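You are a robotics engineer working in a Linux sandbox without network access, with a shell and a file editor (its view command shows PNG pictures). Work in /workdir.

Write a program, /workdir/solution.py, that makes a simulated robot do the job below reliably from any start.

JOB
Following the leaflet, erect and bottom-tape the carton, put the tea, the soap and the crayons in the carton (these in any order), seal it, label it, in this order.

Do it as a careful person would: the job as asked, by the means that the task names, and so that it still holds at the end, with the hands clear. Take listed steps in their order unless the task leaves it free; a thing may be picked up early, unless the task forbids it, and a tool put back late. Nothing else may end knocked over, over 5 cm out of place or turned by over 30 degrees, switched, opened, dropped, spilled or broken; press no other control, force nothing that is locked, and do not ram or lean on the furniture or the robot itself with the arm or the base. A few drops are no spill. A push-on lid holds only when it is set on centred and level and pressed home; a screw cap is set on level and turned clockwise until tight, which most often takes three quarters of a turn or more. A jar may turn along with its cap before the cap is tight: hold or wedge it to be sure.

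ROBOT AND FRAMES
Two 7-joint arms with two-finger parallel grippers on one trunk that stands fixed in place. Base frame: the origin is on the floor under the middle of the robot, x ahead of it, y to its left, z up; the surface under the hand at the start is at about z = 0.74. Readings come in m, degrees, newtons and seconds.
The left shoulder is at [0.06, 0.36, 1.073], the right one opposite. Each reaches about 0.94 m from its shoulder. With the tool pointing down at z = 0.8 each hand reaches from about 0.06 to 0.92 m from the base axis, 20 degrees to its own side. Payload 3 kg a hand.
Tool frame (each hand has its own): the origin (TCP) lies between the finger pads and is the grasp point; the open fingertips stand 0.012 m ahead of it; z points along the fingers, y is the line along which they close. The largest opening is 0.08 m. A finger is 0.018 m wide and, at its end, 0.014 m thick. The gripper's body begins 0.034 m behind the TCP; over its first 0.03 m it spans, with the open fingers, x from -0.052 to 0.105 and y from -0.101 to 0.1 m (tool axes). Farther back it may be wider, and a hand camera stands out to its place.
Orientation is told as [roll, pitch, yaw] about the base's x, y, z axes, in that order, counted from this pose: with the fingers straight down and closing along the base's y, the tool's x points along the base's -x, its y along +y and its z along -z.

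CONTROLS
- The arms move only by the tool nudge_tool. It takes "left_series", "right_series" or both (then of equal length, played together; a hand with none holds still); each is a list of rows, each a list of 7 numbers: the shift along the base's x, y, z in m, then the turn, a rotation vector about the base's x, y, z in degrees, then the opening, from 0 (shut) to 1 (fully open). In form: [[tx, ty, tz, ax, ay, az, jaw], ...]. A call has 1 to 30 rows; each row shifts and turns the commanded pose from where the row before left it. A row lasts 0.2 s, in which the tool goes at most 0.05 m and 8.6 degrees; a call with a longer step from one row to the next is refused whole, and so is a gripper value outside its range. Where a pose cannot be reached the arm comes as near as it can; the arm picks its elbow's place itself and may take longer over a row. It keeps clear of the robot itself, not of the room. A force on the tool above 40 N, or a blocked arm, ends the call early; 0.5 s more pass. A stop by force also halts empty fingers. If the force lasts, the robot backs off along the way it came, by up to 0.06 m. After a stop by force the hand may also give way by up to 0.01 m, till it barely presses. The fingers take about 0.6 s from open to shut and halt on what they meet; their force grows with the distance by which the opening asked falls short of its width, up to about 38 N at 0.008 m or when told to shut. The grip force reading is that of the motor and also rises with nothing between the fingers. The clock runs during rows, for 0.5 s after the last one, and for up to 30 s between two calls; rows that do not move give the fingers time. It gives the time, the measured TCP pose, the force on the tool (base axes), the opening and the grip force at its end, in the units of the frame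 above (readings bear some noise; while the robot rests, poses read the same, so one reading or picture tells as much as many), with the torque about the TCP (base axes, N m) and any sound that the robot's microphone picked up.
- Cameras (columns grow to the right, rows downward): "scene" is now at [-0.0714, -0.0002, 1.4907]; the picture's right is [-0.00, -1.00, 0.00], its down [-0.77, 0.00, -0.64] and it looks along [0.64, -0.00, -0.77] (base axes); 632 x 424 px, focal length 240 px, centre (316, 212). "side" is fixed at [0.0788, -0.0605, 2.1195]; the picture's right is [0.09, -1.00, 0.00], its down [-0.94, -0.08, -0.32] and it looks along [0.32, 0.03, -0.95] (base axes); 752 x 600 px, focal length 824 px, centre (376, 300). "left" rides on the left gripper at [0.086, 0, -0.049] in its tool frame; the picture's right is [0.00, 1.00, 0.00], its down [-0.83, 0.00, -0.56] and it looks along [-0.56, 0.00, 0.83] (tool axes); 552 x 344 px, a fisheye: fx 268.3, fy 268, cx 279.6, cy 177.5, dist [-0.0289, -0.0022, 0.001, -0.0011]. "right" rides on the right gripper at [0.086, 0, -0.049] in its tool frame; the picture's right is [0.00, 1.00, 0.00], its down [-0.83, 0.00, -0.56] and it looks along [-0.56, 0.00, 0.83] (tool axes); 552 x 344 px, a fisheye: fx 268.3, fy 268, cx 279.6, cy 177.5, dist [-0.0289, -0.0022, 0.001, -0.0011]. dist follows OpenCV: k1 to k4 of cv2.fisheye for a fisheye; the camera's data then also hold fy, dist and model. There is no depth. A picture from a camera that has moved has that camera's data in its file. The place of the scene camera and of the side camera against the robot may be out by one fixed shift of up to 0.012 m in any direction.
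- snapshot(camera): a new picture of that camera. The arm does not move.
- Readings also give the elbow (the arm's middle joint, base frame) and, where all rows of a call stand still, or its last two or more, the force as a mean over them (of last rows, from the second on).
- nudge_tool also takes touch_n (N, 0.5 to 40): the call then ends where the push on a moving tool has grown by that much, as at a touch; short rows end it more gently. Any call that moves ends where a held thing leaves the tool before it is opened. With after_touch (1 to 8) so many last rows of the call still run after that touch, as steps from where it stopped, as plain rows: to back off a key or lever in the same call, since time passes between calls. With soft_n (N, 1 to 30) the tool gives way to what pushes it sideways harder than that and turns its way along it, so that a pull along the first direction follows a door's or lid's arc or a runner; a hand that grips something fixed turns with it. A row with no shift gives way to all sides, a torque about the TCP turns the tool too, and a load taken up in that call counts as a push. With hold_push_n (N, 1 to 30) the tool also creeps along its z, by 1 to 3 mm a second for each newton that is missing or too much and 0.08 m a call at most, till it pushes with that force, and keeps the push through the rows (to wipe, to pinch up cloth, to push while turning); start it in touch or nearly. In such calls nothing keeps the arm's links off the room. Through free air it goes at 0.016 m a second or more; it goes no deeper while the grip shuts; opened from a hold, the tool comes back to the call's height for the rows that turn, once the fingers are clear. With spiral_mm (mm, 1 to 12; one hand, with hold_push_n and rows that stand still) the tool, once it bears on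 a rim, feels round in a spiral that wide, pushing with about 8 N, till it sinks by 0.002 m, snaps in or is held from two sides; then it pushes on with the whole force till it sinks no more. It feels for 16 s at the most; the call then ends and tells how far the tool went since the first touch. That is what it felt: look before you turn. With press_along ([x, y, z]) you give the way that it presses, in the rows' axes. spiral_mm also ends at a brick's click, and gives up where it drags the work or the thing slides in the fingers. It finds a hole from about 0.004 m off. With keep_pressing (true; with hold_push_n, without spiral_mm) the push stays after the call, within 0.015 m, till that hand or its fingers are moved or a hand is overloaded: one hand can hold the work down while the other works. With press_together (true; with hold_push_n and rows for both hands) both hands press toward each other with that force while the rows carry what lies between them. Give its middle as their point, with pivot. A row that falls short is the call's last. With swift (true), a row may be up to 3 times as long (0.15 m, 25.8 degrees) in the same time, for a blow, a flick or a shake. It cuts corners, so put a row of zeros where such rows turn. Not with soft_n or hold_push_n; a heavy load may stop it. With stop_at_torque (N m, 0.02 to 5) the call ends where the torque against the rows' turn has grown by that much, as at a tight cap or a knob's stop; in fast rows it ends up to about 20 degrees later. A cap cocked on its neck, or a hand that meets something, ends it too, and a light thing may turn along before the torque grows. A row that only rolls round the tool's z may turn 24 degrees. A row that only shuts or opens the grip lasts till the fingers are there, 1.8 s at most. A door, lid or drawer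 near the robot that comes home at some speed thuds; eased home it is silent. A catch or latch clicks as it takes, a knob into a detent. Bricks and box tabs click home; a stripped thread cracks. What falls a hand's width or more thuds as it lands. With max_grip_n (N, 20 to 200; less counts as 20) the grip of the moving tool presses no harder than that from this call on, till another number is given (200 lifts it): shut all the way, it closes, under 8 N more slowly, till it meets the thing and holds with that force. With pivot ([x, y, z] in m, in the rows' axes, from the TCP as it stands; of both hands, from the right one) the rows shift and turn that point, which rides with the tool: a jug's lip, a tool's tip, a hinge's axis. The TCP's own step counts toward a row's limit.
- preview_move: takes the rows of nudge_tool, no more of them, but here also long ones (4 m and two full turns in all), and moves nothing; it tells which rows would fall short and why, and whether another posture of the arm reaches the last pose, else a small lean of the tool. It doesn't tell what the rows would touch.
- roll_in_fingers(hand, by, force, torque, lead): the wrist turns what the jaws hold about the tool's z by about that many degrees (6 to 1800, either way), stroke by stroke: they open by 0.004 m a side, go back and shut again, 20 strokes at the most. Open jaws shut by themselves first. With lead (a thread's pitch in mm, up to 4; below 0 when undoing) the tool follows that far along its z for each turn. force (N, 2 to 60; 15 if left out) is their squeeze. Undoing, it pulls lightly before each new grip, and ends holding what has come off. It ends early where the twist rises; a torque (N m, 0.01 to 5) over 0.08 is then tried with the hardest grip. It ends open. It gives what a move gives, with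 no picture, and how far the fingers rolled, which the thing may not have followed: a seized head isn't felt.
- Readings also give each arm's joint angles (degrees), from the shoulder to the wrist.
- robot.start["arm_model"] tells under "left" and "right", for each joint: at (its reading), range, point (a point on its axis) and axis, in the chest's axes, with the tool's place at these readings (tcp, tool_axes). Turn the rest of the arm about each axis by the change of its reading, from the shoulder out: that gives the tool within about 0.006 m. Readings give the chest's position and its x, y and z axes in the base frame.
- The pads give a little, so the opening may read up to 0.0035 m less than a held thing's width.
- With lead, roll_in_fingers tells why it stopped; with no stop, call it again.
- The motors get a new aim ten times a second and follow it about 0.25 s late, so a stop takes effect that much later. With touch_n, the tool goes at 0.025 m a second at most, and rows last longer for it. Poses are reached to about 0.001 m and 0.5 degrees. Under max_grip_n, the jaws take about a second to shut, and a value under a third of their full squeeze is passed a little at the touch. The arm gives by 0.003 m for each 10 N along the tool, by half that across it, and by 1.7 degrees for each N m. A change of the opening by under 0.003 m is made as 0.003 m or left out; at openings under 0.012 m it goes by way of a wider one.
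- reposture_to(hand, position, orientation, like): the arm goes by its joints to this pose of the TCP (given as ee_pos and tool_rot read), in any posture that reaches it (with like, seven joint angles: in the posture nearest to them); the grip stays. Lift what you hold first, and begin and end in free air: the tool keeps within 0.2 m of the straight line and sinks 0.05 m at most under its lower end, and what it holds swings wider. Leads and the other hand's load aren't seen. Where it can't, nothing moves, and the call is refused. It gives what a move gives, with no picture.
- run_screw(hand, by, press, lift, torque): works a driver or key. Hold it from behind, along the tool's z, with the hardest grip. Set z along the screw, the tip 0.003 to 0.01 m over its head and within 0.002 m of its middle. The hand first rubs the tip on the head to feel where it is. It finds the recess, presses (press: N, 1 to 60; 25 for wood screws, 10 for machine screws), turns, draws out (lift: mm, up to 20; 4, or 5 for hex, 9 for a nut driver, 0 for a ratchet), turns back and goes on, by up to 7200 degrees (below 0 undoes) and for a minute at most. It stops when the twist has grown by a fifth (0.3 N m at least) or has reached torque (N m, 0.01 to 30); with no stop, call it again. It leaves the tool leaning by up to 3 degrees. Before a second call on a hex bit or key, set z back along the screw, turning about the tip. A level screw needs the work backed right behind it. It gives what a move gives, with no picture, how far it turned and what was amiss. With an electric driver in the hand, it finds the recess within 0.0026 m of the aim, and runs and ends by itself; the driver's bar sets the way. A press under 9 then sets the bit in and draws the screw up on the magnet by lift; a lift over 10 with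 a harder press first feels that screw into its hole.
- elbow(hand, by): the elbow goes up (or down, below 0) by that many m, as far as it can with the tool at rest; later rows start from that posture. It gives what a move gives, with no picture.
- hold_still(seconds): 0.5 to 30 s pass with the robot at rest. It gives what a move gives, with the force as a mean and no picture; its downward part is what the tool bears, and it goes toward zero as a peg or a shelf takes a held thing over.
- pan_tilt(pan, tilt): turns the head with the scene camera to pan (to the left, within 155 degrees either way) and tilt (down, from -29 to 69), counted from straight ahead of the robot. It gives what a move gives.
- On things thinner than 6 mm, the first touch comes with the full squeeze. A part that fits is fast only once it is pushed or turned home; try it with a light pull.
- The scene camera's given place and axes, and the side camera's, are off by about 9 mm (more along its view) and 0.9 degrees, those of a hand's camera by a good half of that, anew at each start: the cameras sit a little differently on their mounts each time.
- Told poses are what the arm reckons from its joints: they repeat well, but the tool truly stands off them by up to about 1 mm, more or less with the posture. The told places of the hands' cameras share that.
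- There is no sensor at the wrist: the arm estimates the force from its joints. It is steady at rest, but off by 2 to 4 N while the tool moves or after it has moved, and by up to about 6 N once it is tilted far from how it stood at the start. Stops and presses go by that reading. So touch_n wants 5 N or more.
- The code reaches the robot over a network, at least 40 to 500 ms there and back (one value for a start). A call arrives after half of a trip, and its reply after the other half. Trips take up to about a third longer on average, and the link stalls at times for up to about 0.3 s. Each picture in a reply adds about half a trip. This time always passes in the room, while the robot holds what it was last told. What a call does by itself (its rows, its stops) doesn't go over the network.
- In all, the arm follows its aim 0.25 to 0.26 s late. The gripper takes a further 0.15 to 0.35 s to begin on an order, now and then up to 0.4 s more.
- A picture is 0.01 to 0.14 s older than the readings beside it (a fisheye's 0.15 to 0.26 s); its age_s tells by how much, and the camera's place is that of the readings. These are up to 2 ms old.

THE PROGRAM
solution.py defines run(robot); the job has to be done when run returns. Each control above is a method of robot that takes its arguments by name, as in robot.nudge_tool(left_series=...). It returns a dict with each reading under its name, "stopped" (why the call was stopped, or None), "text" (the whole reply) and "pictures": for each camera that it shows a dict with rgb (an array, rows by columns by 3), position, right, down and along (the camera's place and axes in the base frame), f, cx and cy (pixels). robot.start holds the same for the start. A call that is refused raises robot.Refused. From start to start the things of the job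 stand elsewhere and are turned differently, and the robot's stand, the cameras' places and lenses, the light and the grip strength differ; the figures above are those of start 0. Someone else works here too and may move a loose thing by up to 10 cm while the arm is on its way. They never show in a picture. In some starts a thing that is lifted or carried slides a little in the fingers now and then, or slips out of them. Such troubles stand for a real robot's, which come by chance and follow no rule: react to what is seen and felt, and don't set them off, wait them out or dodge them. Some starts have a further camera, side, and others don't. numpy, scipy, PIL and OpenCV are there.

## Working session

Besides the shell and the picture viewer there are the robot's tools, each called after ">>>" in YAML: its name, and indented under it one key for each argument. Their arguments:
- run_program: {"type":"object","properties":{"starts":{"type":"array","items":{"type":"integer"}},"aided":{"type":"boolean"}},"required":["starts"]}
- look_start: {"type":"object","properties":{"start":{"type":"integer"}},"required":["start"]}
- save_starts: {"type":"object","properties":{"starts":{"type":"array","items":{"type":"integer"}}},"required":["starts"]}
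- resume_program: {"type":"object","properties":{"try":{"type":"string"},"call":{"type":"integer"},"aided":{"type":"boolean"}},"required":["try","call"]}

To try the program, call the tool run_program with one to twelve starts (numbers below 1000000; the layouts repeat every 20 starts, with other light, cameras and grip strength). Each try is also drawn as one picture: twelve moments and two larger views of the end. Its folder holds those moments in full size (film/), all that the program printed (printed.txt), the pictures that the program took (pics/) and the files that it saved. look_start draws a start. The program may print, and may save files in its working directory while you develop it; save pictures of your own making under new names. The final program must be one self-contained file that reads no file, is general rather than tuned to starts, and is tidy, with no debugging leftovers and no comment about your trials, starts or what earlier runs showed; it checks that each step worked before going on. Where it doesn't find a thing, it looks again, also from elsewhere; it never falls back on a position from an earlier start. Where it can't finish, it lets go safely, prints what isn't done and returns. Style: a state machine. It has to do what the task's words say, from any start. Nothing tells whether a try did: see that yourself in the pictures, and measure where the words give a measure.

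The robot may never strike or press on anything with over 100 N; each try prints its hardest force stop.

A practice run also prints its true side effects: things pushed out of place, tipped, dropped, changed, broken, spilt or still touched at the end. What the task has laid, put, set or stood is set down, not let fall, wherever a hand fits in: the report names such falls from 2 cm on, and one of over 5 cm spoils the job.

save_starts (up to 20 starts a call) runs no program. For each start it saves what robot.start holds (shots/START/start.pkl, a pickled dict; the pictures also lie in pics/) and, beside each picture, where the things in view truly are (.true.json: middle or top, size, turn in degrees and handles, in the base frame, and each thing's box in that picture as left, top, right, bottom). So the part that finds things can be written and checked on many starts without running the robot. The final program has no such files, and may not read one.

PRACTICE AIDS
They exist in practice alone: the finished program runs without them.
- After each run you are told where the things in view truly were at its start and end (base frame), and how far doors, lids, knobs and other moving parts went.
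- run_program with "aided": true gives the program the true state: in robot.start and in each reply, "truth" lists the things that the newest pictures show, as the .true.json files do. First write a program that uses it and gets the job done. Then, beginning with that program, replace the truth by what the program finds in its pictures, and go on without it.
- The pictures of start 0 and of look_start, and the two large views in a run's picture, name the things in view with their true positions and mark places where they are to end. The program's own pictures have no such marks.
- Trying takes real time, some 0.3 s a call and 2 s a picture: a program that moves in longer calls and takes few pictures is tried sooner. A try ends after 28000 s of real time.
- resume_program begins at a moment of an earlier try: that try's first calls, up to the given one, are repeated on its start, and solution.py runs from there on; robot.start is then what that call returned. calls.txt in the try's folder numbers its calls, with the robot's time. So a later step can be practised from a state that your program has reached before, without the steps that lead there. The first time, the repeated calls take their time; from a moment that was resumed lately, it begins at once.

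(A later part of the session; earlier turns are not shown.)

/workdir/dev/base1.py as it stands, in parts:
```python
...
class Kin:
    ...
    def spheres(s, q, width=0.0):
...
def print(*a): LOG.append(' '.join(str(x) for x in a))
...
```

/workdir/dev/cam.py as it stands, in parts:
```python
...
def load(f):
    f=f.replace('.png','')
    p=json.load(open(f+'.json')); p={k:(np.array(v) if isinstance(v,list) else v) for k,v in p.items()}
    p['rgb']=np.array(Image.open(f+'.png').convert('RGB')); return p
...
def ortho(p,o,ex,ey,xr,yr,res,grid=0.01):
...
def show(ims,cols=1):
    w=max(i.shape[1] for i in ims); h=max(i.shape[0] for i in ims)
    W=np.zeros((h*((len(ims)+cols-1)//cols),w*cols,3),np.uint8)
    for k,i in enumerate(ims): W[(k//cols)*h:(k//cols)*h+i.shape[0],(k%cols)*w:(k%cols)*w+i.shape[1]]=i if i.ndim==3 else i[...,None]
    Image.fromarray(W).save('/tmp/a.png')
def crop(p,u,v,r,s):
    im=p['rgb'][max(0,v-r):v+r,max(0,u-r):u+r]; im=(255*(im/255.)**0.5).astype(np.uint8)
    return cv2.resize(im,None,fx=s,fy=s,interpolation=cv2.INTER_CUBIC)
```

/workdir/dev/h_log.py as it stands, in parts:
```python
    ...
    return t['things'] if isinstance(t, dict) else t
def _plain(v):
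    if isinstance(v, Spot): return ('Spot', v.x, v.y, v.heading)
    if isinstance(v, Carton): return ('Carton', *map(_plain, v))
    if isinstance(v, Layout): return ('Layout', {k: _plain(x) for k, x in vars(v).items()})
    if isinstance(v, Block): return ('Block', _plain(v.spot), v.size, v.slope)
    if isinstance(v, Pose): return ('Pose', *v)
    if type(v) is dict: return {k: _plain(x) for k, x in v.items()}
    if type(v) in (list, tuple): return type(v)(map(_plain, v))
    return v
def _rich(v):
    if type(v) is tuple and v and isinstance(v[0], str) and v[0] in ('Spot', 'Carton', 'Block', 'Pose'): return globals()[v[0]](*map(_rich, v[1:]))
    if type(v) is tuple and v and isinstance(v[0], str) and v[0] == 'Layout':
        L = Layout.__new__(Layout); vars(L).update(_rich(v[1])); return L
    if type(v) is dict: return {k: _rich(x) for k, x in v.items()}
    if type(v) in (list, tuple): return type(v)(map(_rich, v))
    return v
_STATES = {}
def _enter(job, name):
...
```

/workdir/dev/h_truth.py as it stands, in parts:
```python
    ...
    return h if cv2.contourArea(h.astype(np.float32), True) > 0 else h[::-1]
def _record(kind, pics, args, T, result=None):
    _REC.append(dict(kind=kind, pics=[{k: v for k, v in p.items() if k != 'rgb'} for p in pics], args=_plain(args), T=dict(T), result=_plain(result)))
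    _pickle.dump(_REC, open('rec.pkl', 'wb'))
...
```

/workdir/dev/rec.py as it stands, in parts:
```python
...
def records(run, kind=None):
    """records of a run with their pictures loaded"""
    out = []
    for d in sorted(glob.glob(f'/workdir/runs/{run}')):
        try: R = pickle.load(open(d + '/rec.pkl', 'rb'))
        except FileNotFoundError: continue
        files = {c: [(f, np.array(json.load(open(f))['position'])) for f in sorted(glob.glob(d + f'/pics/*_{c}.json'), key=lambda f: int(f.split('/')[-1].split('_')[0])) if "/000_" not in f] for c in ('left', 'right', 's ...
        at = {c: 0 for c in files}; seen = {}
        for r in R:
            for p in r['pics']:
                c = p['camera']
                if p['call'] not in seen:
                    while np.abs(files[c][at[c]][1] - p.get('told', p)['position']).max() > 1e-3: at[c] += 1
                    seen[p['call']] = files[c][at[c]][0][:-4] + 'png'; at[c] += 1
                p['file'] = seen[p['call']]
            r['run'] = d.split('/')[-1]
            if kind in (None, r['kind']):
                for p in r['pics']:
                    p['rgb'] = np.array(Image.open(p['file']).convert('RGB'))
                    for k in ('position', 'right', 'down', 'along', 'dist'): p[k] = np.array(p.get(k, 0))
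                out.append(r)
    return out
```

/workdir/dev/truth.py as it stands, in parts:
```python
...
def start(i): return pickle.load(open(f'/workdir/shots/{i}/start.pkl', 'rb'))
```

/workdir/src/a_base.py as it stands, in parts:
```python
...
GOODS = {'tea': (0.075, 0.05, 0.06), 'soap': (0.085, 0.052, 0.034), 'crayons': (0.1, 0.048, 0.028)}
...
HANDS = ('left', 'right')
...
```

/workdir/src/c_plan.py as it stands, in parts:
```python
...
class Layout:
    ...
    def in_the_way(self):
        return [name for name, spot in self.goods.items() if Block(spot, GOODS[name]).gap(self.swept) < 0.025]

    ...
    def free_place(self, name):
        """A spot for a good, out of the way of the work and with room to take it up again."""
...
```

>>> run_program:
  starts: [0,13,17,6]
  aided: true

```text
start 0: the program ran to its end; ended at 687 s after 264 calls; force stops 0; side effects: return box back top is still touched; return box front top is still touched; return gun is still touched; picture: runs/062_start0/film.png
truly, at the start (base frame, m): tea middle [0.581, -0.371, 0.77], turned 52.0 degrees; carton inside top [0.425, 0.201, 0.813], turned -102.0 degrees; soap middle [0.509, -0.199, 0.757], turned 20.0 degrees; crayons middle [0.409, -0.327, 0.754], turned -161.0 degrees; return waybill middle [0.69, -0.245, 0.815], turned -68.0 degrees; label feeder middle [0.714, -0.235, 0.777], turned -68.0 degrees; carton left top flap middle [0.556, 0.205, 0.748], turned to 0.0 degrees (shut 90.0, open 0.0); carton left wall middle [0.475, 0.221, 0.748], turned to 2.0 degrees (shut 90.0, open 0.0); carton front top flap middle [0.553, 0.174, 0.742], turned to 0.0 degrees (shut 90.0, open 0.0); carton back top flap middle [0.525, 0.037, 0.751],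 turned to 0.0 degrees (shut 90.0, open 0.0); carton back wall middle [0.44, 0.055, 0.751], turned to 178.0 degrees (shut 90.0, open 0.0); carton left bottom flap middle [0.394, 0.238, 0.748], turned to 0.0 degrees (shut 90.0, open 0.0); carton front bottom flap middle [0.384, 0.21, 0.742], turned to 0.0 degrees (shut 90.0, open 0.0); carton right top flap middle [0.515, 0.009, 0.744], turned to -0.0 degrees (shut 90.0, open 0.0); carton right wall middle [0.434, 0.025, 0.744], turned to 2.0 degrees (shut 90.0, open 0.0); carton back bottom flap middle [0.356, 0.073, 0.751], turned to 0.0 degrees (shut 90.0, open 0.0)
truly, at the end (base frame, m): carton middle [0.458, -0.001, 0.792], turned 1.0 degrees; tea middle [0.41, -0.073, 0.777], turned -89.0 degrees; carton inside top [0.46, -0.073, 0.748], turned 1.0 degrees; soap middle [0.5, -0.073, 0.764], turned -90.0 degrees; crayons middle [0.507, -0.071, 0.795], turned 91.0 degrees; return waybill middle [0.69, -0.245, 0.815], turned -68.0 degrees; carton right top flap middle [0.529, -0.073, 0.839], turned to 90.0 degrees (shut 90.0, open 0.0); red tape gun middle [0.36, -0.062, 1.1], turned -74.0 degrees; carton back top flap middle [0.467, -0.109, 0.843], turned to 90.3 degrees (shut 90.0, open 0.0); carton front top flap middle [0.459, -0.037, 0.843], turned to 90.3 degrees (shut 90.0, open 0.0); carton right wall middle [0.565, -0.07, 0.792], turned to 87.3 degrees (shut 90.0, open 0.0); carton back wall middle [0.468, -0.144, 0.792], turned to 92.7 degrees (shut 90.0, open 0.0); carton left top flap middle [0.397, -0.073, 0.839], turned to 90.0 degrees (shut 90.0, open 0.0); carton back bottom flap middle [0.467, -0.109, 0.742], turned to 90.0 degrees (shut 90.0, open 0.0); carton front bottom flap middle [0.459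, -0.037, 0.742], turned to 90.0 degrees (shut 90.0, open 0.0); carton left bottom flap middle [0.397, -0.073, 0.745], turned to 89.7 degrees (shut 90.0, open 0.0)
truly, parts that move: carton left top flap turns from 90 (shut) to 0 (open) degrees: 0 at the start, -1.2 to 109.9 on the way, 90 at the end; carton left wall turns from 90 (shut) to 0 (open) degrees: 2 at the start, 2 to 134.6 on the way, 87.3 at the end; carton front top flap turns from 90 (shut) to 0 (open) degrees: 0 at the start, -117.4 to 90.9 on the way, 90.3 at the end; carton back top flap turns from 90 (shut) to 0 (open) degrees: 0 at the start, -117 to 90.3 on the way, 90.3 at the end; carton back wall turns from 90 (shut) to 0 (open) degrees: 178 at the start, 45.4 to 178 on the way, 92.7 at the end; carton left bottom flap turns from 90 (shut) to 0 (open) degrees: 0 at the start, 0 to 113.1 on the way, 89.7 at the end; carton front bottom flap turns from 90 (shut) to 0 (open) degrees: 0 at the start, -75.5 to 91 on the way, 90 at the end; carton right top flap turns from 90 (shut) to 0 (open) degrees: -0 at the start, -0 to 107.4 on the way, 90 at the end
tape the left hand cannot reach its pose
264 tape <run_path>.Trouble: the left hand cannot reach its pose

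start 13: the program ran to its end; ended at 50 s after 32 calls; force stops 1, the hardest at 40 N; side effects: return soap is still touched; picture: runs/062_start13/film.png
truly, at the start (base frame, m): carton middle [0.638, 0.242, 0.742], turned 93.0 degrees; tea middle [0.61, 0.072, 0.77], turned -47.0 degrees; carton inside top [0.682, 0.245, 0.813], turned 93.0 degrees; soap middle [0.554, -0.193, 0.757], turned 145.0 degrees; crayons middle [0.536, -0.05, 0.754], turned 23.0 degrees; return waybill middle [0.664, -0.109, 0.815], turned -89.0 degrees; label feeder middle [0.691, -0.108, 0.777], turned -89.0 degrees; carton back top flap middle [0.543, 0.377, 0.751], turned to 0.0 degrees (shut 90.0, open 0.0); carton back wall middle [0.63, 0.382, 0.751], turned to 178.0 degrees (shut 90.0, open 0.0); carton front top flap middle [0.552, 0.237, 0.742], turned to 0.0 degrees (shut 90.0, open 0.0); carton left top flap middle [0.557, 0.207, 0.748], turned to 0.0 degrees (shut 90.0, open 0.0); carton left wall middle [0.64, 0.212, 0.748], turned to 2.0 degrees (shut 90.0, open 0.0); carton back bottom flap middle [0.716, 0.387, 0.751], turned to 0.0 degrees (shut 90.0, open 0.0); red tape gun middle [0.603, 0.587, 0.769], turned 12.0 degrees; carton front bottom flap middle [0.724, 0.247, 0.742], turned to 0.0 degrees (shut 90.0, open 0.0); carton left bottom flap middle [0.722, 0.217, 0.748], turned to 0.0 degrees (shut 90.0, open 0.0)
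truly, at the end (base frame, m): carton middle [0.638, 0.242, 0.742], turned 93.0 degrees; tea middle [0.8, -0.19, 0.77], turned -120.0 degrees; carton inside top [0.682, 0.245, 0.813], turned 93.0 degrees; soap middle [0.585, -0.137, 0.83], turned 91.0 degrees; crayons middle [0.536, -0.05, 0.754], turned 23.0 degrees; return waybill middle [0.664, -0.109, 0.815], turned -89.0 degrees; label feeder middle [0.691, -0.108, 0.777], turned -89.0 degrees; carton left top flap middle [0.557, 0.207, 0.748], turned to 0.0 degrees (shut 90.0, open 0.0); carton left wall middle [0.64, 0.212, 0.748], turned to 2.0 degrees (shut 90.0, open 0.0); carton front top flap middle [0.552, 0.237, 0.742], turned to 0.0 degrees (shut 90.0, open 0.0); carton left bottom flap middle [0.722, 0.217, 0.748], turned to 0.0 degrees (shut 90.0, open 0.0); carton front bottom flap middle [0.724, 0.247, 0.742], turned to 0.0 degrees (shut 90.0, open 0.0); red tape gun middle [0.603, 0.587, 0.769], turned 12.0 degrees; carton back top flap middle [0.543, 0.377, 0.751], turned to 0.0 degrees (shut 90.0, open 0.0)
truly, parts that move: carton back top flap turns from 90 (shut) to 0 (open) degrees: 0 at the start, 0 to 0 on the way, 0 at the end; carton back wall turns from 90 (shut) to 0 (open) degrees: 178 at the start, 178 to 178 on the way, 178 at the end; carton front top flap turns from 90 (shut) to 0 (open) degrees: 0 at the start, 0 to 0 on the way, 0 at the end; carton left top flap turns from 90 (shut) to 0 (open) degrees: 0 at the start, 0 to 0 on the way, 0 at the end; carton left wall turns from 90 (shut) to 0 (open) degrees: 2 at the start, 2 to 2 on the way, 2 at the end; carton back bottom flap turns from 90 (shut) to 0 (open) degrees: 0 at the start, 0 to 0 on the way, 0 at the end; carton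 front bottom flap turns from 90 (shut) to 0 (open) degrees: 0 at the start, 0 to 0 on the way, 0 at the end; carton left bottom flap turns from 90 (shut) to 0 (open) degrees: 0 at the start, 0 to 0 on the way, 0 at the end
make_room stopped in row 13 (right hand): the force on the tool passed its limit at 40 N (the readings are from after the stop); the commanded pose is now the measured one
32 make_room <run_path>.Trouble: stopped in row 13 (right hand): the force on the tool passed its limit at 40 N (the readings are from after the stop); the commanded pose is now the measured one

start 17: the program ran to its end; ended at 343 s after 157 calls; force stops 0; side effects: return box back bottom is still touched; return box front bottom is still touched; return gun is still touched; picture: runs/062_start17/film.png
truly, at the start (base frame, m): carton middle [0.388, 0.231, 0.742], turned -99.0 degrees; tea middle [0.497, -0.058, 0.77], turned 77.0 degrees; carton inside top [0.344, 0.238, 0.813], turned -99.0 degrees; soap middle [0.341, -0.126, 0.757], turned 133.0 degrees; crayons middle [0.335, -0.311, 0.754], turned -4.0 degrees; return waybill middle [0.507, -0.213, 0.815], turned -102.0 degrees; label feeder middle [0.533, -0.219, 0.777], turned -102.0 degrees; carton left top flap middle [0.474, 0.248, 0.748], turned to 0.0 degrees (shut 90.0, open 0.0); leaflet middle [0.722, 0.163, 0.873], turned -96.0 degrees; carton front top flap middle [0.474, 0.218, 0.742], turned to 0.0 degrees (shut 90.0, open 0.0); red tape gun middle [0.451, 0.509, 0.769], turned 3.0 degrees; carton left wall middle [0.393, 0.261, 0.748], turned to 2.0 degrees (shut 90.0, open 0.0); carton right top flap middle [0.444, 0.051, 0.744], turned to -0.0 degrees (shut 90.0,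 open 0.0); carton back top flap middle [0.452, 0.08, 0.751], turned to 0.0 degrees (shut 90.0, open 0.0); carton left bottom flap middle [0.311, 0.273, 0.748], turned to 0.0 degrees (shut 90.0, open 0.0); carton front bottom flap middle [0.303, 0.244, 0.742], turned to 0.0 degrees (shut 90.0, open 0.0)
truly, at the end (base frame, m): carton middle [0.339, 0.05, 0.861], turned -180.0 degrees; tea middle [0.66, -0.141, 0.77], turned 120.0 degrees; carton inside top [0.339, -0.022, 0.906], turned -180.0 degrees; soap middle [0.69, -0.251, 0.757], turned -150.0 degrees; crayons middle [0.772, -0.17, 0.754], turned -60.0 degrees; return waybill middle [0.507, -0.213, 0.815], turned -102.0 degrees; carton left bottom flap middle [0.402, -0.02, 0.908], turned to 90.0 degrees (shut 90.0, open 0.0); red tape gun middle [0.305, 0.211, 1.12], turned -2.0 degrees; carton front bottom flap middle [0.339, 0.014, 0.912], turned to 90.3 degrees (shut 90.0, open 0.0); carton left wall middle [0.438, -0.022, 0.861], turned to 87.2 degrees (shut 90.0, open 0.0); carton back bottom flap middle [0.333, -0.058, 0.912], turned to 90.3 degrees (shut 90.0, open 0.0); carton back wall middle [0.333, -0.094, 0.861], turned to 92.8 degrees (shut 90.0, open 0.0); carton right bottom flap middle [0.27, -0.024, 0.908], turned to 90.0 degrees (shut 90.0, open 0.0); carton left top flap middle [0.438, -0.022, 0.779], turned to 0.0 degrees (shut 90.0, open 0.0); carton front top flap middle [0.339, 0.047, 0.775], turned to 4.2 degrees (shut 90.0, open 0.0); carton right wall middle [0.234, -0.022, 0.861], turned to 87.2 degrees (shut 90.0, open 0.0)
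truly, parts that move: carton left top flap turns from 90 (shut) to 0 (open) degrees: 0 at the start, -0.8 to 0 on the way, 0 at the end; carton front top flap turns from 90 (shut) to 0 (open) degrees: 0 at the start, 0 to 15.1 on the way, 4.2 at the end; carton left wall turns from 90 (shut) to 0 (open) degrees: 2 at the start, 2 to 134.8 on the way, 87.2 at the end; carton right top flap turns from 90 (shut) to 0 (open) degrees: -0 at the start, -0.3 to 0.5 on the way, -0.3 at the end; carton back top flap turns from 90 (shut) to 0 (open) degrees: 0 at the start, -0.4 to 5.3 on the way, 3.6 at the end; carton left bottom flap turns from 90 (shut) to 0 (open) degrees: 0 at the start, 0 to 113.9 on the way, 90 at the end; carton front bottom flap turns from 90 (shut) to 0 (open) degrees: 0 at the start, -73.7 to 91 on the way, 90.3 at the end; carton right wall turns from 90 (shut) to 0 (open) degrees: 2 at the start, 2 to 134.8 on the way, 87.2 at the end
make_room the tea has been moved
tape the left hand cannot reach its pose
157 tape <run_path>.Trouble: the left hand cannot reach its pose

start 6: the program ran to its end; ended at 282 s after 133 calls; force stops 0; side effects: none; picture: runs/062_start6/film.png
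truly, at the start (base frame, m): tea middle [0.306, -0.112, 0.77], turned 101.0 degrees; carton inside top [0.393, 0.232, 0.813], turned -111.0 degrees; soap middle [0.299, -0.223, 0.757], turned -1.0 degrees; crayons middle [0.378, -0.338, 0.754], turned 12.0 degrees; return waybill middle [0.505, -0.139, 0.815], turned -93.0 degrees; label feeder middle [0.532, -0.14, 0.777], turned -93.0 degrees; carton right top flap middle [0.449, 0.027, 0.744], turned to -0.0 degrees (shut 90.0, open 0.0); carton left wall middle [0.446, 0.244, 0.748], turned to 2.0 degrees (shut 90.0, open 0.0); carton left top flap middle [0.522, 0.214, 0.748], turned to 0.0 degrees (shut 90.0, open 0.0); carton back top flap middle [0.464, 0.054, 0.751], turned to 0.0 degrees (shut 90.0, open 0.0); carton front top flap middle [0.515, 0.184, 0.742], turned to 0.0 degrees (shut 90.0, open 0.0); carton left bottom flap middle [0.369, 0.274, 0.748], turned to 0.0 degrees (shut 90.0, open 0.0); carton front bottom flap middle [0.354, 0.247, 0.742], turned to 0.0 degrees (shut 90.0, open 0.0); carton right wall middle [0.373, 0.057, 0.744], turned to 2.0 degrees (shut 90.0, open 0.0); carton back wall middle [0.384, 0.085, 0.751], turned to 178.0 degrees (shut 90.0, open 0.0); red tape gun middle [0.458, 0.442, 0.769], turned -1.0 degrees
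truly, at the end (base frame, m): carton middle [0.549, 0.401, 0.861], turned 156.0 degrees; tea middle [0.306, -0.112, 0.77], turned 101.0 degrees; carton inside top [0.52, 0.335, 0.906], turned 156.0 degrees; soap middle [0.299, -0.223, 0.757], turned -1.0 degrees; crayons middle [0.378, -0.338, 0.754], turned 12.0 degrees; return waybill middle [0.505, -0.139, 0.815], turned -93.0 degrees; carton right bottom flap middle [0.416, 0.383, 0.944], turned to 1.0 degrees (shut 90.0, open 0.0); carton back bottom flap middle [0.459, 0.264, 0.942], turned to -33.9 degrees (shut 90.0, open 0.0); carton front bottom flap middle [0.549, 0.402, 0.948], turned to -1.8 degrees (shut 90.0, open 0.0); carton right wall middle [0.415, 0.383, 0.861], turned to 79.3 degrees (shut 90.0, open 0.0); carton back wall middle [0.468, 0.282, 0.861], turned to 100.7 degrees (shut 90.0, open 0.0); carton left bottom flap middle [0.601, 0.299, 0.944], turned to -0.4 degrees (shut 90.0, open 0.0); carton left wall middle [0.601, 0.299, 0.861], turned to 79.3 degrees (shut 90.0, open 0.0); carton right top flap middle [0.416, 0.383, 0.779], turned to 1.2 degrees (shut 90.0, open 0.0); carton back top flap middle [0.468, 0.283, 0.775], turned to 1.5 degrees (shut 90.0, open 0.0); red tape gun middle [0.475, 0.485, 0.769], turned -1.0 degrees
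truly, parts that move: carton right top flap turns from 90 (shut) to 0 (open) degrees: -0 at the start, -0.7 to 1.4 on the way, 1.2 at the end; carton left wall turns from 90 (shut) to 0 (open) degrees: 2 at the start, 2 to 135 on the way, 79.3 at the end; carton left top flap turns from 90 (shut) to 0 (open) degrees: 0 at the start, -1.2 to 0 on the way, -0.3 at the end; carton back top flap turns from 90 (shut) to 0 (open) degrees: 0 at the start, -1.6 to 2.6 on the way, 1.5 at the end; carton front top flap turns from 90 (shut) to 0 (open) degrees: 0 at the start, 0 to 16.2 on the way, 6 at the end; carton left bottom flap turns from 90 (shut) to 0 (open) degrees: 0 at the start, -0.4 to 0 on the way, -0.4 at the end; carton front bottom flap turns from 90 (shut) to 0 (open) degrees: 0 at the start, -1.9 to 13.8 on the way, -1.8 at the end; carton right wall turns from 90 (shut) to 0 (open) degrees: 2 at the start, 2 to 135 on the way, 79.3 at the end
stopped at spread
```

```bash
cd /workdir; tail -qn 1 runs/062*/log.txt
```

```text
real 663 cpu 5
real 50 cpu 3
real 315 cpu 6
real 231 cpu 4
```

```bash
cd /workdir && Q=1 bash L 062_start0 244 | cut -c1-170; bash L 062_start0 112 142 | cut -c1-110;  Q=1 bash L 062_start13 22| cut -c1-130;  Q=1 bash L 062_start17 140| cut -c1-170; bash L 062_start17 16 26
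```

```text
/workdir/runs/062_start0
244 pictures_from+3 t645 L F0,2,-1 w79.4 q28,-30,11,151,15,46,-20 R F1,0,-2 w80.2 q38,-46,-16,161,-4,52,-22 
245 pictures_from+3 t646 L F0,1,0 w79.4 q29,-27,13,150,12,45,-22 R F1,2,0 w80.2 q38,-46,-15,162,-7,52,-25 
   see carton ((0.463, -0.073) heading 1.4, 92.7, (88.4, 88.4, 42.7, 42.2), 'top')
== take_gun @247
248 pictures_from+3 t651 L F0,0,1 w79.4 q0,2,-6,134,0,56,-4 
   see gun (0.544, 0.414) heading 1.0
250 take_gun+5 t658 L F1,0,1 w43.7 q-2,11,-1,147,1,20,-184 
   see gun (0.544, 0.414) heading 1.0
252 take_gun+9 t661 L F0,0,-1 w43.7 q-2,23,-1,143,3,13,-186 
253 take_gun+10 t662 L F0,0,-1 w22.0 q-2,23,-1,143,3,13,-186 
254 take_gun+12 t665 L F-1,0,-4 w22.0 q-83,45,57,133,2,41,-208 
255 take_gun+13 t671 L F-1,0,-5 w22.0 q-91,66,123,158,68,21,-132 
== tape @255
   see carton ((0.462, -0.074) heading 1.1, 92.7, (88.4, 88.4, 42.7, 42.2), 'top')
257 pictures_from+3 t676 R F2,0,-2 w80.2 q65,5,-42,88,33,98,-110 
   see slip (0.0022, 0.0, 0.6462)
259 tape+9 t679 R F4,1,0 w71.8 q61,24,-40,115,44,70,-144 
260 tape+10 t681 R F2,2,8 w71.4 q59,30,-37,115,49,67,-149 
261 tape+10 t682 R F2,1,11 w71.4 q59,31,-37,114,50,66,-149 
262 tape+10 t684 R F-1,-1,21 w71.4 q60,32,-38,114,50,67,-149 
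263 tape+10 t685 R F-2,-1,24 w71.4 q60,32,-38,114,50,67,-149 
264 roll+1 t687 L F-4,6,-1 w22.0 q-55,58,109,141,115,13,-172 left hand out of reach, approached as far as the arm can: row 7 (row 7: the arm would meet the other arm; sho
<run_path>.Trouble: the left hand cannot reach its pose

real 663 cpu 5
/workdir/runs/062_start0
112 take_gun+5 t290 L F1,0,-2 w43.7 
   see gun (0.545, 0.414) heading 2.0
114 take_gun+9 t293 L F0,-1,-1 w43.7 
115 take_gun+10 t295 L F-1,0,-1 w22.0 
116 take_gun+12 t298 L F-1,0,-4 w22.0 
117 take_gun+13 t304 L F-1,0,-4 w22.0 
== tape @117
   see carton ((0.444, -0.063) heading 0.3, 87.6, (88.6, 88.6, 52.7, 52.3), 'bottom')
119 pictures_from+3 t308 R F3,0,0 w80.2 
   see slip (0.0016, 0.0007, 0.811)
121 tape+9 t311 R F3,0,0 w71.8 
122 tape+10 t313 R F3,0,8 w71.4 
123 tape+10 t314 R F3,3,11 w71.4 
124 tape+10 t316 R F1,2,20 w71.4 
125 tape+10 t317 R F0,2,23 w71.4 
126 roll+1 t321 L F-2,0,-2 w22.0 
127 roll+1 t325 L F-9,1,0 w23.9 heard: rip, rip 
128 roll+1 t328 L F-2,0,-3 w22.0 
129 tape+16 t329 L F-2,0,-3 w22.0 
130 tape+16 t330 L F-2,1,-3 w22.0 
131 tape+16 t331 L F-2,0,-3 w22.0 
132 tape+16 t332 L F-2,2,2 w22.0 
133 tape+16 t333 L F-3,2,6 w22.0 
134 roll+1 t336 L F-3,1,5 w22.0 heard: rip 
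135 tape+20 t339 R F1,1,-1 w23.6 
136 roll+1 t346 L F-2,1,11 w22.0 heard: rip, rip, rip, rip 
137 roll+1 t349 L F-1,1,5 w22.0 heard: rip, rip 
138 tape+23 t350 R F1,-2,-1 w23.6 
139 tape+24 t352 R F2,1,0 w23.6 
140 tape+24 t354 R F-2,1,7 w23.6 
141 tape+24 t355 R F-3,0,14 w23.6 
142 tape+24 t356 R F-4,0,20 w23.6 
/workdir/runs/062_start13
22 put_aside+9 t32 R F1,0,0 w48.7 q17,57,-7,68,7,54,39 
23 put_aside+10 t33 R F0,1,0 w48.7 q17,59,-6,67,7,53,39 
24 put_aside+11 t34 R F0,0,0 w65.7 q17,59,-6,67,7,53,39 
25 put_aside+12 t36 R F-1,0,0 w65.7 q18,50,-7,68,6,61,39 
26 pictures_from+3 t41 R F1,1,2 w79.7 q18,6,0,127,-10,58,-29 
   see good soap (0.554, -0.193) heading 235.0
28 take_good+1 t43 R F0,-1,0 w67.9 q19,21,0,132,0,25,-36 
   see good soap (0.554, -0.193) heading 235.0
30 take_good+5 t45 R F1,0,0 w67.9 q18,28,0,131,0,19,-36 
31 take_good+6 t47 R F1,0,1 w51.8 q18,29,0,131,0,19,-36 
32 put_aside+9 t50 R F-3,0,4 w51.8 q29,23,-5,124,4,30,19 stopped in row 13 (right hand): the force on the tool passed its limit at
<run_path>.Trouble: stopped in row 13 (right hand): the force on the tool passed its limit at 40 N (the readings are from after th

real 50 cpu 3
/workdir/runs/062_start17
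141 pictures_from+3 t312 L F-1,-1,1 w80.1 q-59,-11,39,147,4,52,-21 
   see gun (0.451, 0.509) heading 3.0
143 take_gun+5 t319 L F-1,0,0 w44.0 q-35,4,14,160,-3,15,-195 
   see gun (0.451, 0.509) heading 3.0
145 take_gun+9 t321 L F0,-2,0 w44.0 q-32,18,7,155,-20,7,-182 
146 take_gun+10 t323 L F0,-1,0 w22.0 q-32,18,7,155,-20,7,-182 
147 take_gun+12 t326 L F2,0,-4 w22.0 q-108,48,62,138,-12,49,-208 
148 take_gun+13 t331 L F2,-2,-4 w22.0 q-163,58,148,173,66,78,-152 left hand out of reach, approached as far as the arm can: row 23 (row 23: joint 1, 4 at its end (1 is at
== tape @148
   see carton ((0.335, -0.020) heading 0.3, 87.4, (88.6, 88.6, 52.9, 52.3), 'bottom')
150 pictures_from+3 t335 R F2,0,-2 w79.6 q18,2,24,95,30,83,-94 
   see slip (0.0014, -0.0013, 0.778)
152 tape+9 t338 R F1,1,-2 w71.5 q16,0,20,133,34,60,-124 
153 tape+10 t339 R F-1,0,6 w71.3 q16,5,20,135,35,52,-128 
154 tape+10 t340 R F1,2,11 w70.8 q16,5,20,135,35,51,-128 
155 tape+10 t341 R F-2,2,21 w70.8 q16,6,20,135,35,52,-127 
156 tape+10 t342 R F-3,1,24 w70.8 q16,6,20,135,35,52,-127 
157 roll+1 t343 L F2,-1,-4 w22.0 q-163,57,150,173,67,78,-151 left hand out of reach, approached as far as the arm can: row 1 (row 1: joint 1, 4 at its end (1 is at the sh
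<run_path>.Trouble: the left hand cannot reach its pose

real 315 cpu 6
/workdir/runs/062_start17
16 pictures_from+3 t20 R F0,0,-1 w80.1 
   see good tea (0.497, -0.058) heading 167.0
18 take_good+1 t23 R F-2,1,-1 w66.0 
   see good tea (0.551, -0.084) heading 166.0
== make_room @19
20 pictures_from+3 t26 R F0,0,0 w80.1 
   see good tea (0.558, -0.087) heading 165.0
22 take_good+1 t28 R F-2,-1,-1 w66.0 
   see good tea (0.558, -0.087) heading 165.0
24 take_good+5 t29 R F0,0,-1 w66.0 
25 take_good+6 t31 R F0,1,-1 w48.6 
26 put_aside+9 t34 R F-2,-1,-1 w48.6 
```

```bash
cd /workdir && Q=1 bash L 062_start6 16 90 | cut -c1-170
```

```text
/workdir/runs/062_start6
16 pictures_from+3 t21 L F0,0,0 w79.9 q18,-53,-4,169,-1,59,-32 R F1,1,3 w79.9 q41,-14,12,141,3,47,2 
   see flat (0.409, 0.149) heading -111.3
19 lay_out+10 t25 R F-2,1,2 w79.9 q20,-21,-16,124,6,90,4 
20 lay_out+11 t28 L F1,0,2 w79.9 q20,17,7,152,-12,11,9 
21 lay_out+12 t30 L F-5,4,24 w79.9 q21,20,6,151,-14,8,10 
22 lay_out+13 t32 L F-1,2,22 w79.9 q28,19,2,154,-6,5,27 
23 lay_out+14 t34 L F1,-1,0 w79.9 q26,10,4,156,-4,13,26 
== lay_out @23
24 pictures_from+3 t38 L F0,-1,0 w79.9 q27,-59,-13,172,-10,63,-24 R F2,2,2 w79.9 q42,-15,14,143,4,47,3 
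   see flat (0.390, 0.150) heading -101.2
27 lay_out+10 t42 R F-1,-1,0 w79.9 q21,-21,-16,123,6,90,4 
28 lay_out+11 t45 L F1,0,2 w79.9 q30,15,1,155,-2,9,8 
29 lay_out+12 t47 L F-6,1,21 w79.9 q30,19,1,154,-2,5,8 
30 lay_out+13 t49 L F0,2,21 w79.9 q32,19,0,154,1,5,15 
31 lay_out+14 t50 L F0,-1,1 w79.9 q33,10,0,157,1,13,16 
== lay_out @31
32 pictures_from+3 t55 L F0,0,1 w79.9 q32,-60,-17,171,-14,64,-20 R F0,1,2 w79.9 q42,-15,14,143,4,47,3 
   see flat (0.390, 0.148) heading -97.8
== stand_up @34
35 stand_up+3 t62 L F2,1,4 w55.9 q24,0,-15,158,60,38,36 R F1,1,1 w59.9 q49,17,16,133,-39,31,16 
36 stand_up+3 t63 L F1,1,3 w55.9 q23,15,-12,152,77,37,20 R F-1,0,2 w59.9 q53,27,11,130,-49,26,26 
37 stand_up+4 t64 L F-4,2,28 w55.9 q25,19,-14,150,80,38,17 R F1,0,0 w59.9 q54,30,9,128,-52,24,28 
38 stand_up+5 t69 R F-5,-1,1 w60.5 q54,26,6,127,-59,29,31 
39 stand_up+8 t71 R F6,-1,8 w3.2 q57,27,5,127,-62,31,35 
40 stand_up+9 t72 R F5,-1,8 w3.2 q57,27,5,127,-62,31,35 
41 stand_up+13 t74 L F4,2,4 w79.9 q-3,18,-33,143,55,98,10 
42 stand_up+14 t77 R F-2,1,1 w3.0 q20,25,28,101,9,74,-43 
43 stand_up+15 t79 R F-2,2,7 w3.0 q21,26,28,101,9,73,-43 
44 stand_up+16 t81 L F4,3,4 w79.9 q3,11,-27,153,66,89,13 
45 stand_up+17 t84 L F4,5,4 w79.9 q6,10,-23,153,72,86,14 R F-5,1,3 w3.0 q19,22,24,110,24,53,-18 
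46 stand_up+18 hold_ t87 L F5,5,4 w79.9 q6,10,-23,153,72,86,14 R F-5,1,4 w3.0 q19,22,24,110,24,53,-18 
47 stand_up+19 t90 L F2,2,4 w79.9 q3,10,-26,154,66,88,12 R F0,-1,7 w3.0 q18,24,27,105,15,65,-35 
48 stand_up+20 t92 R F-1,0,3 w40.2 q18,24,27,105,15,65,-35 
49 stand_up+21 t93 L F3,3,4 w79.9 q-3,15,-31,147,56,95,11 R F-2,1,2 w40.2 q18,19,27,101,16,74,-33 
== square @49
50 pictures_from+3 t100 L F2,1,2 w79.9 q9,-64,-9,160,8,75,-37 R F-1,2,2 w79.9 q21,-28,30,137,20,59,-17 
51 pictures_from+3 t101 L F2,0,1 w79.9 q14,-68,-3,162,4,77,-43 R F0,1,1 w79.9 q21,-33,31,140,20,58,-14 
   see carton ((0.387, 0.147) heading 71.8, 36.8, (0.0, 0.0, 0.1, -27.9), 'bottom')
54 square+5 t108 L F3,3,5 w0.0 q0,-6,-31,147,55,99,32 R F0,0,3 w0.0 q24,-17,0,160,106,65,35 
55 square+5 t110 L F4,4,6 w0.0 q0,20,-28,143,61,97,11 R F1,0,3 w0.0 q22,10,-1,155,112,74,12 
56 square+6 t114 L F5,5,4 w0.0 q8,10,-19,157,83,85,11 R F-1,0,2 w0.0 q29,19,6,140,114,69,17 
57 square+7 hold_ t117 L F4,4,4 w0.0 q8,10,-19,157,83,85,11 R F0,0,2 w0.0 q29,19,6,140,114,68,17 
58 square+8 t120 L F2,3,3 w0.0 q4,17,-26,147,65,94,12 R F1,2,2 w0.0 q25,13,3,152,118,71,13 
== square @58
59 pictures_from+3 t126 L F1,2,2 w79.9 q10,-64,-9,160,8,76,-36 R F-1,0,2 w79.7 q22,-38,25,146,28,55,-9 
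60 pictures_from+3 t128 L F1,1,1 w79.9 q15,-69,-3,162,4,77,-42 R F0,0,1 w79.7 q23,-34,30,141,20,58,-14 
   see carton ((0.386, 0.147) heading 51.4, 94.2, (0.0, 0.0, 0.1, -27.9), 'bottom')
== place_tube @62
63 place_tube+6 t132 R F-2,0,1 w79.7 q0,-20,1,123,11,91,-1 
64 place_tube+7 t136 L F1,-2,2 w47.8 q-4,-41,41,165,33,53,58 
65 place_tube+8 t138 L F0,0,1 w3.0 q-4,-41,42,165,33,53,58 
66 place_tube+10 t142 L F2,-1,4 w3.0 q0,-18,25,153,11,44,-18 
67 place_tube+11 t144 L F-1,-1,0 w32.1 q0,-18,25,154,11,43,-18 
68 pictures_from+3 t147 L F0,0,2 w79.9 q9,-69,4,162,12,78,-46 R F-1,0,1 w79.7 q24,-37,28,143,21,59,-15 
   see carton ((0.374, 0.133) heading -35.0, 88.0, (0.0, 0.0, 0.1, -27.9), 'bottom')
== place_tube @70
== spread @70
71 spread+8 t152 L F1,0,2 w0.0 q35,-17,-14,151,19,51,-116 R F1,1,3 w0.0 q13,-2,44,142,2,19,1 
72 spread+9 t155 L F-3,4,24 w0.0 q28,-12,-10,154,-3,38,-103 R F-1,0,1 w0.0 q14,-1,44,142,1,38,2 
73 spread+10 hold_ t157 L F-1,4,23 w0.0 q28,-12,-10,154,-4,38,-103 R F-1,0,1 w0.0 q14,-1,44,142,1,38,2 
74 spread+11 t158 L F2,1,0 w0.0 q33,-15,-16,149,18,53,-119 R F-1,0,1 w0.0 q13,-8,46,147,13,18,-6 
75 pictures_from+3 t162 L F2,1,1 w79.9 q8,-72,4,163,12,80,-46 R F0,0,3 w79.9 q24,-38,29,144,22,59,-15 
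   see carton ((0.395, 0.163) heading -34.8, 86.2, (0.0, 0.0, 0.3, -29.9), 'bottom')
== spread @77
78 spread+8 t167 L F1,1,2 w0.0 q34,-15,-18,148,17,53,-119 R F1,0,3 w0.0 q13,4,43,135,-10,20,10 
79 spread+9 t170 L F1,0,0 w0.0 q28,-9,-14,152,-4,37,-107 R F-1,0,1 w0.0 q13,6,44,135,-7,40,7 
80 spread+10 hold_ t172 L F1,0,0 w0.0 q28,-9,-14,152,-4,37,-107 R F-1,0,1 w0.0 q13,6,44,135,-7,40,7 
81 spread+11 t173 L F1,2,2 w0.0 q32,-13,-20,147,17,54,-123 R F0,0,1 w0.0 q12,-1,45,141,-1,19,4 
82 pictures_from+3 t177 L F2,0,2 w79.9 q6,-67,0,161,9,78,-50 R F1,0,0 w79.9 q19,-31,33,138,21,57,-14 
   see carton ((0.431, 0.216) heading -33.8, 85.7, (-1.5, -0.0, -1.2, -32.6), 'bottom')
== spread @84
85 spread+8 t182 L F1,1,3 w0.0 q31,-11,-24,144,15,56,-125 R F-1,1,4 w0.0 q18,16,39,122,-23,26,17 
86 spread+9 t185 L F1,1,2 w0.0 q28,-5,-22,148,-4,37,-114 R F-2,1,3 w0.0 q17,18,41,121,-17,45,13 
87 spread+10 hold_ t187 L F0,1,1 w0.0 q28,-5,-22,148,-4,37,-114 R F-2,0,2 w0.0 q17,18,41,121,-17,45,13 
88 spread+11 t188 L F1,2,1 w0.0 q30,-9,-25,141,15,57,-128 R F0,0,3 w0.0 q15,11,41,128,-18,23,14 
89 pictures_from+3 t192 L F0,0,1 w79.9 q2,-59,-7,158,4,74,-58 R F2,1,1 w79.9 q12,-19,41,128,16,55,-10 
   see carton ((0.467, 0.275) heading -33.9, 85.3, (-1.5, -0.4, -1.0, -32.6), 'bottom')
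== spread @91
```

```bash
cd /workdir && grep -h "^264" runs/062_start0/log.txt | head -1; grep -h "^12[56] " runs/062_start0/log.txt; for r in 062_start0 062_start17; do grep -A14 "== spread" runs/$r/log.txt | grep "see\|=="| tr '\n' ' '; echo; done; cd dev; python3 - <<'E'
from p1 import *; import kin as K
st=start(0); k={h:K.Kin(st,h) for h in HANDS}
qL=[-55,58,109,141,115,13,-172]; qR=[60,32,-38,114,50,67,-149]
A=k['left'].spheres(qL,0.022); B=k['right'].spheres(qR,0.07)
D = np.linalg.norm(A[:, None, :3] - B[None, :, :3], axis=2) - A[:, None, 3] - B[None, :, 3]
for f in np.argsort(D.ravel())[:5]:
    i,j=divmod(f,len(B)); print(i,j,A[i].round(3),B[j].round(3),D[i,j].round(3))
for h,q in (('left',qL),('right',qR)):
    p,R,P,_=k[h].fk(np.array(q,float)); print(h,'tcp',p.round(3),'elbow',P[3].round(3),'wrist',P[4].round(3))
E
python3 - <<'E'
from PIL import Image
W=Image.new('RGB',(1280,800))
for k,r in enumerate(('062_start0','062_start13')): W.paste(Image.open(f'/workdir/runs/{r}/film.png').crop((0,600,1280,1000)),(0,400*k))
W.save('/tmp/a.png')
E
```

```text
264 roll+1 nudge t687 L F-4,6,-1 w22.0 q-55,58,109,141,115,13,-172 left hand out of reach, approached as far as the arm can: row 7 (row 7: the arm would meet the other arm; short by 0.017 m and 1.0 degrees) 
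125 tape+10 nudge t317 R F0,2,23 w71.4 q17,16,8,119,28,60,-131 
126 roll+1 nudge t321 L F-2,0,-2 w22.0 q-64,26,113,159,133,50,-181 
== spread @72    see carton ((0.452, -0.058) heading 0.6, 86.3, (0.0, 0.0, -40.0, -43.8), 'bottom') == fold_ends @79    see carton ((0.455, -0.056) heading 1.1, 87.1, (54.3, 0.0, -39.9, -43.7), 'bottom') == spread @165    see carton ((0.459, -0.072) heading 0.0, 92.8, (-1.0, -0.0, -68.3, -68.0), 'top') == pack @172    see good tea (0.581, -0.371) heading 142.0    see good tea (0.581, -0.371) heading 142.0 
== spread @96    see carton ((0.342, -0.031) heading -0.0, 85.6, (0.0, -0.0, 8.1, -31.3), 'bottom') == spread @103    see carton ((0.342, -0.015) heading 0.8, 85.4, (0.0, -0.0, -38.3, -44.0), 'bottom') == fold_ends @110    see carton ((0.346, -0.012) heading 0.8, 87.0, (54.5, -0.0, -38.3, -43.9), 'bottom') 
12 31 [ 0.452 -0.006  1.129  0.023] [ 0.501 -0.053  1.141  0.04 ] 0.006
12 32 [ 0.452 -0.006  1.129  0.023] [ 0.458 -0.067  1.183  0.04 ] 0.018
10 32 [ 0.427 -0.006  1.129  0.023] [ 0.458 -0.067  1.183  0.04 ] 0.024
10 31 [ 0.427 -0.006  1.129  0.023] [ 0.501 -0.053  1.141  0.04 ] 0.026
13 31 [0.447 0.025 1.13  0.026] [ 0.501 -0.053  1.141  0.04 ] 0.03
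left tcp [ 0.372 -0.063  1.127] elbow [0.269 0.523 1.263] wrist [0.356 0.143 1.217]
right tcp [ 0.528 -0.068  0.86 ] elbow [ 0.215 -0.193  1.307] wrist [ 0.527 -0.126  1.078]
```

View /tmp/a.png

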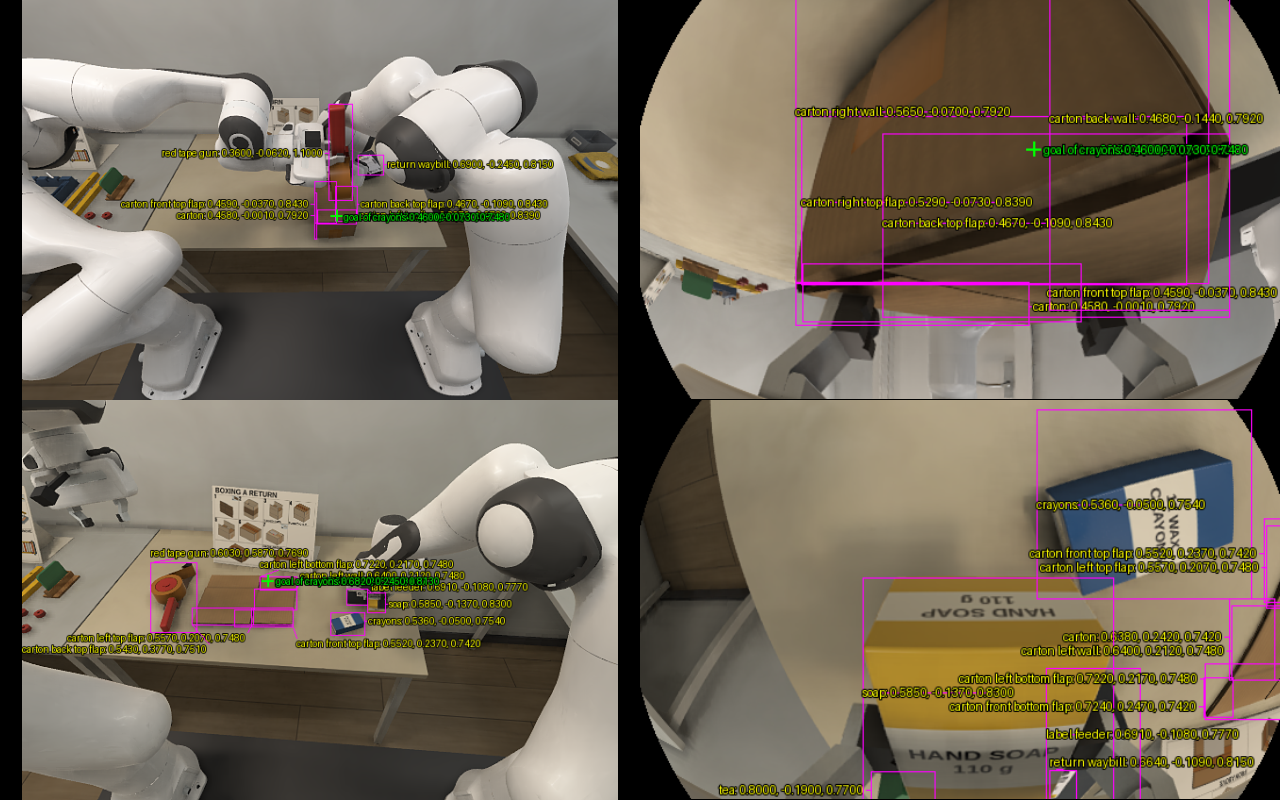

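```bash
cd /workdir && cat > dev/st.py <<'E'
"""load src + saved job states"""
import glob, pickle, os, sys
sys.path.insert(0,'/workdir/dev')
exec(''.join(open(f).read() for f in sorted(glob.glob('/workdir/src/*.py'))))
_h=open('/workdir/dev/h_log.py').read(); exec(_h[_h.index('def _plain'):_h.index('_STATES = {}')])
_h=open('/workdir/dev/h_truth.py').read(); exec(_h[:_h.index('def _record')])
rich, true, true_carton = _rich, _true, _true_carton
def states(run): return {k:_rich(v) for k,v in pickle.load(open(glob.glob(f'/workdir/runs/{run}')[0]+'/states.pkl','rb')).items()}
E
cd dev; python3 - <<'E'
from st import *
import cam
S=states('062_start13'); j=S[max(S)][0]; L=j['layout']; print(L.work,L.stand,L.table.round(2),L.leaflet.spot,L.in_the_way())
p=cam.load('../shots/13/pics/000_scene'); res=0.002; im=cam.ortho(p,[0,0,0.74],[0,-1,0],[1,0,0],(-0.75,0.55),(0.2,1.05),res,0).copy(); px=lambda q:(int((0.75-q[1])/res),int((1.05-q[0])/res))
poly=lambda P,c:cv2.polylines(im,[np.array([px(q) for q in P])],True,c,1); rect=lambda s,l,w,c:poly([s(a*l/2,n*w/2) for a,n in((1,1),(1,-1),(-1,-1),(-1,1))],c)
poly(L.table,(0,255,0))
for n in L.in_the_way(): L.goods[n]=L.free_place(n); print(n,L.goods[n]); rect(L.goods[n],*GOODS[n][:2],(255,0,255))
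for b in L.swept[L.swept[:,2]-L.swept[:,3]<0.8]: cv2.circle(im,px(b),int(b[3]/res)+1,(0,0,255),1)
cam.show([im])
E
```

```text
(0.500, -0.040) heading 0.0 (0.510, 0.150) heading 0.0 [[ 0.38 -0.26]
 [ 1.08 -0.26]
 [ 1.08  0.88]
 [ 0.38  0.88]] (0.906, 0.290) heading -6.0 ['tea', 'soap', 'crayons']
tea (0.800, -0.190) heading -30.0
soap (0.580, -0.140) heading 0.0
crayons (0.610, -0.220) heading 0.0
```

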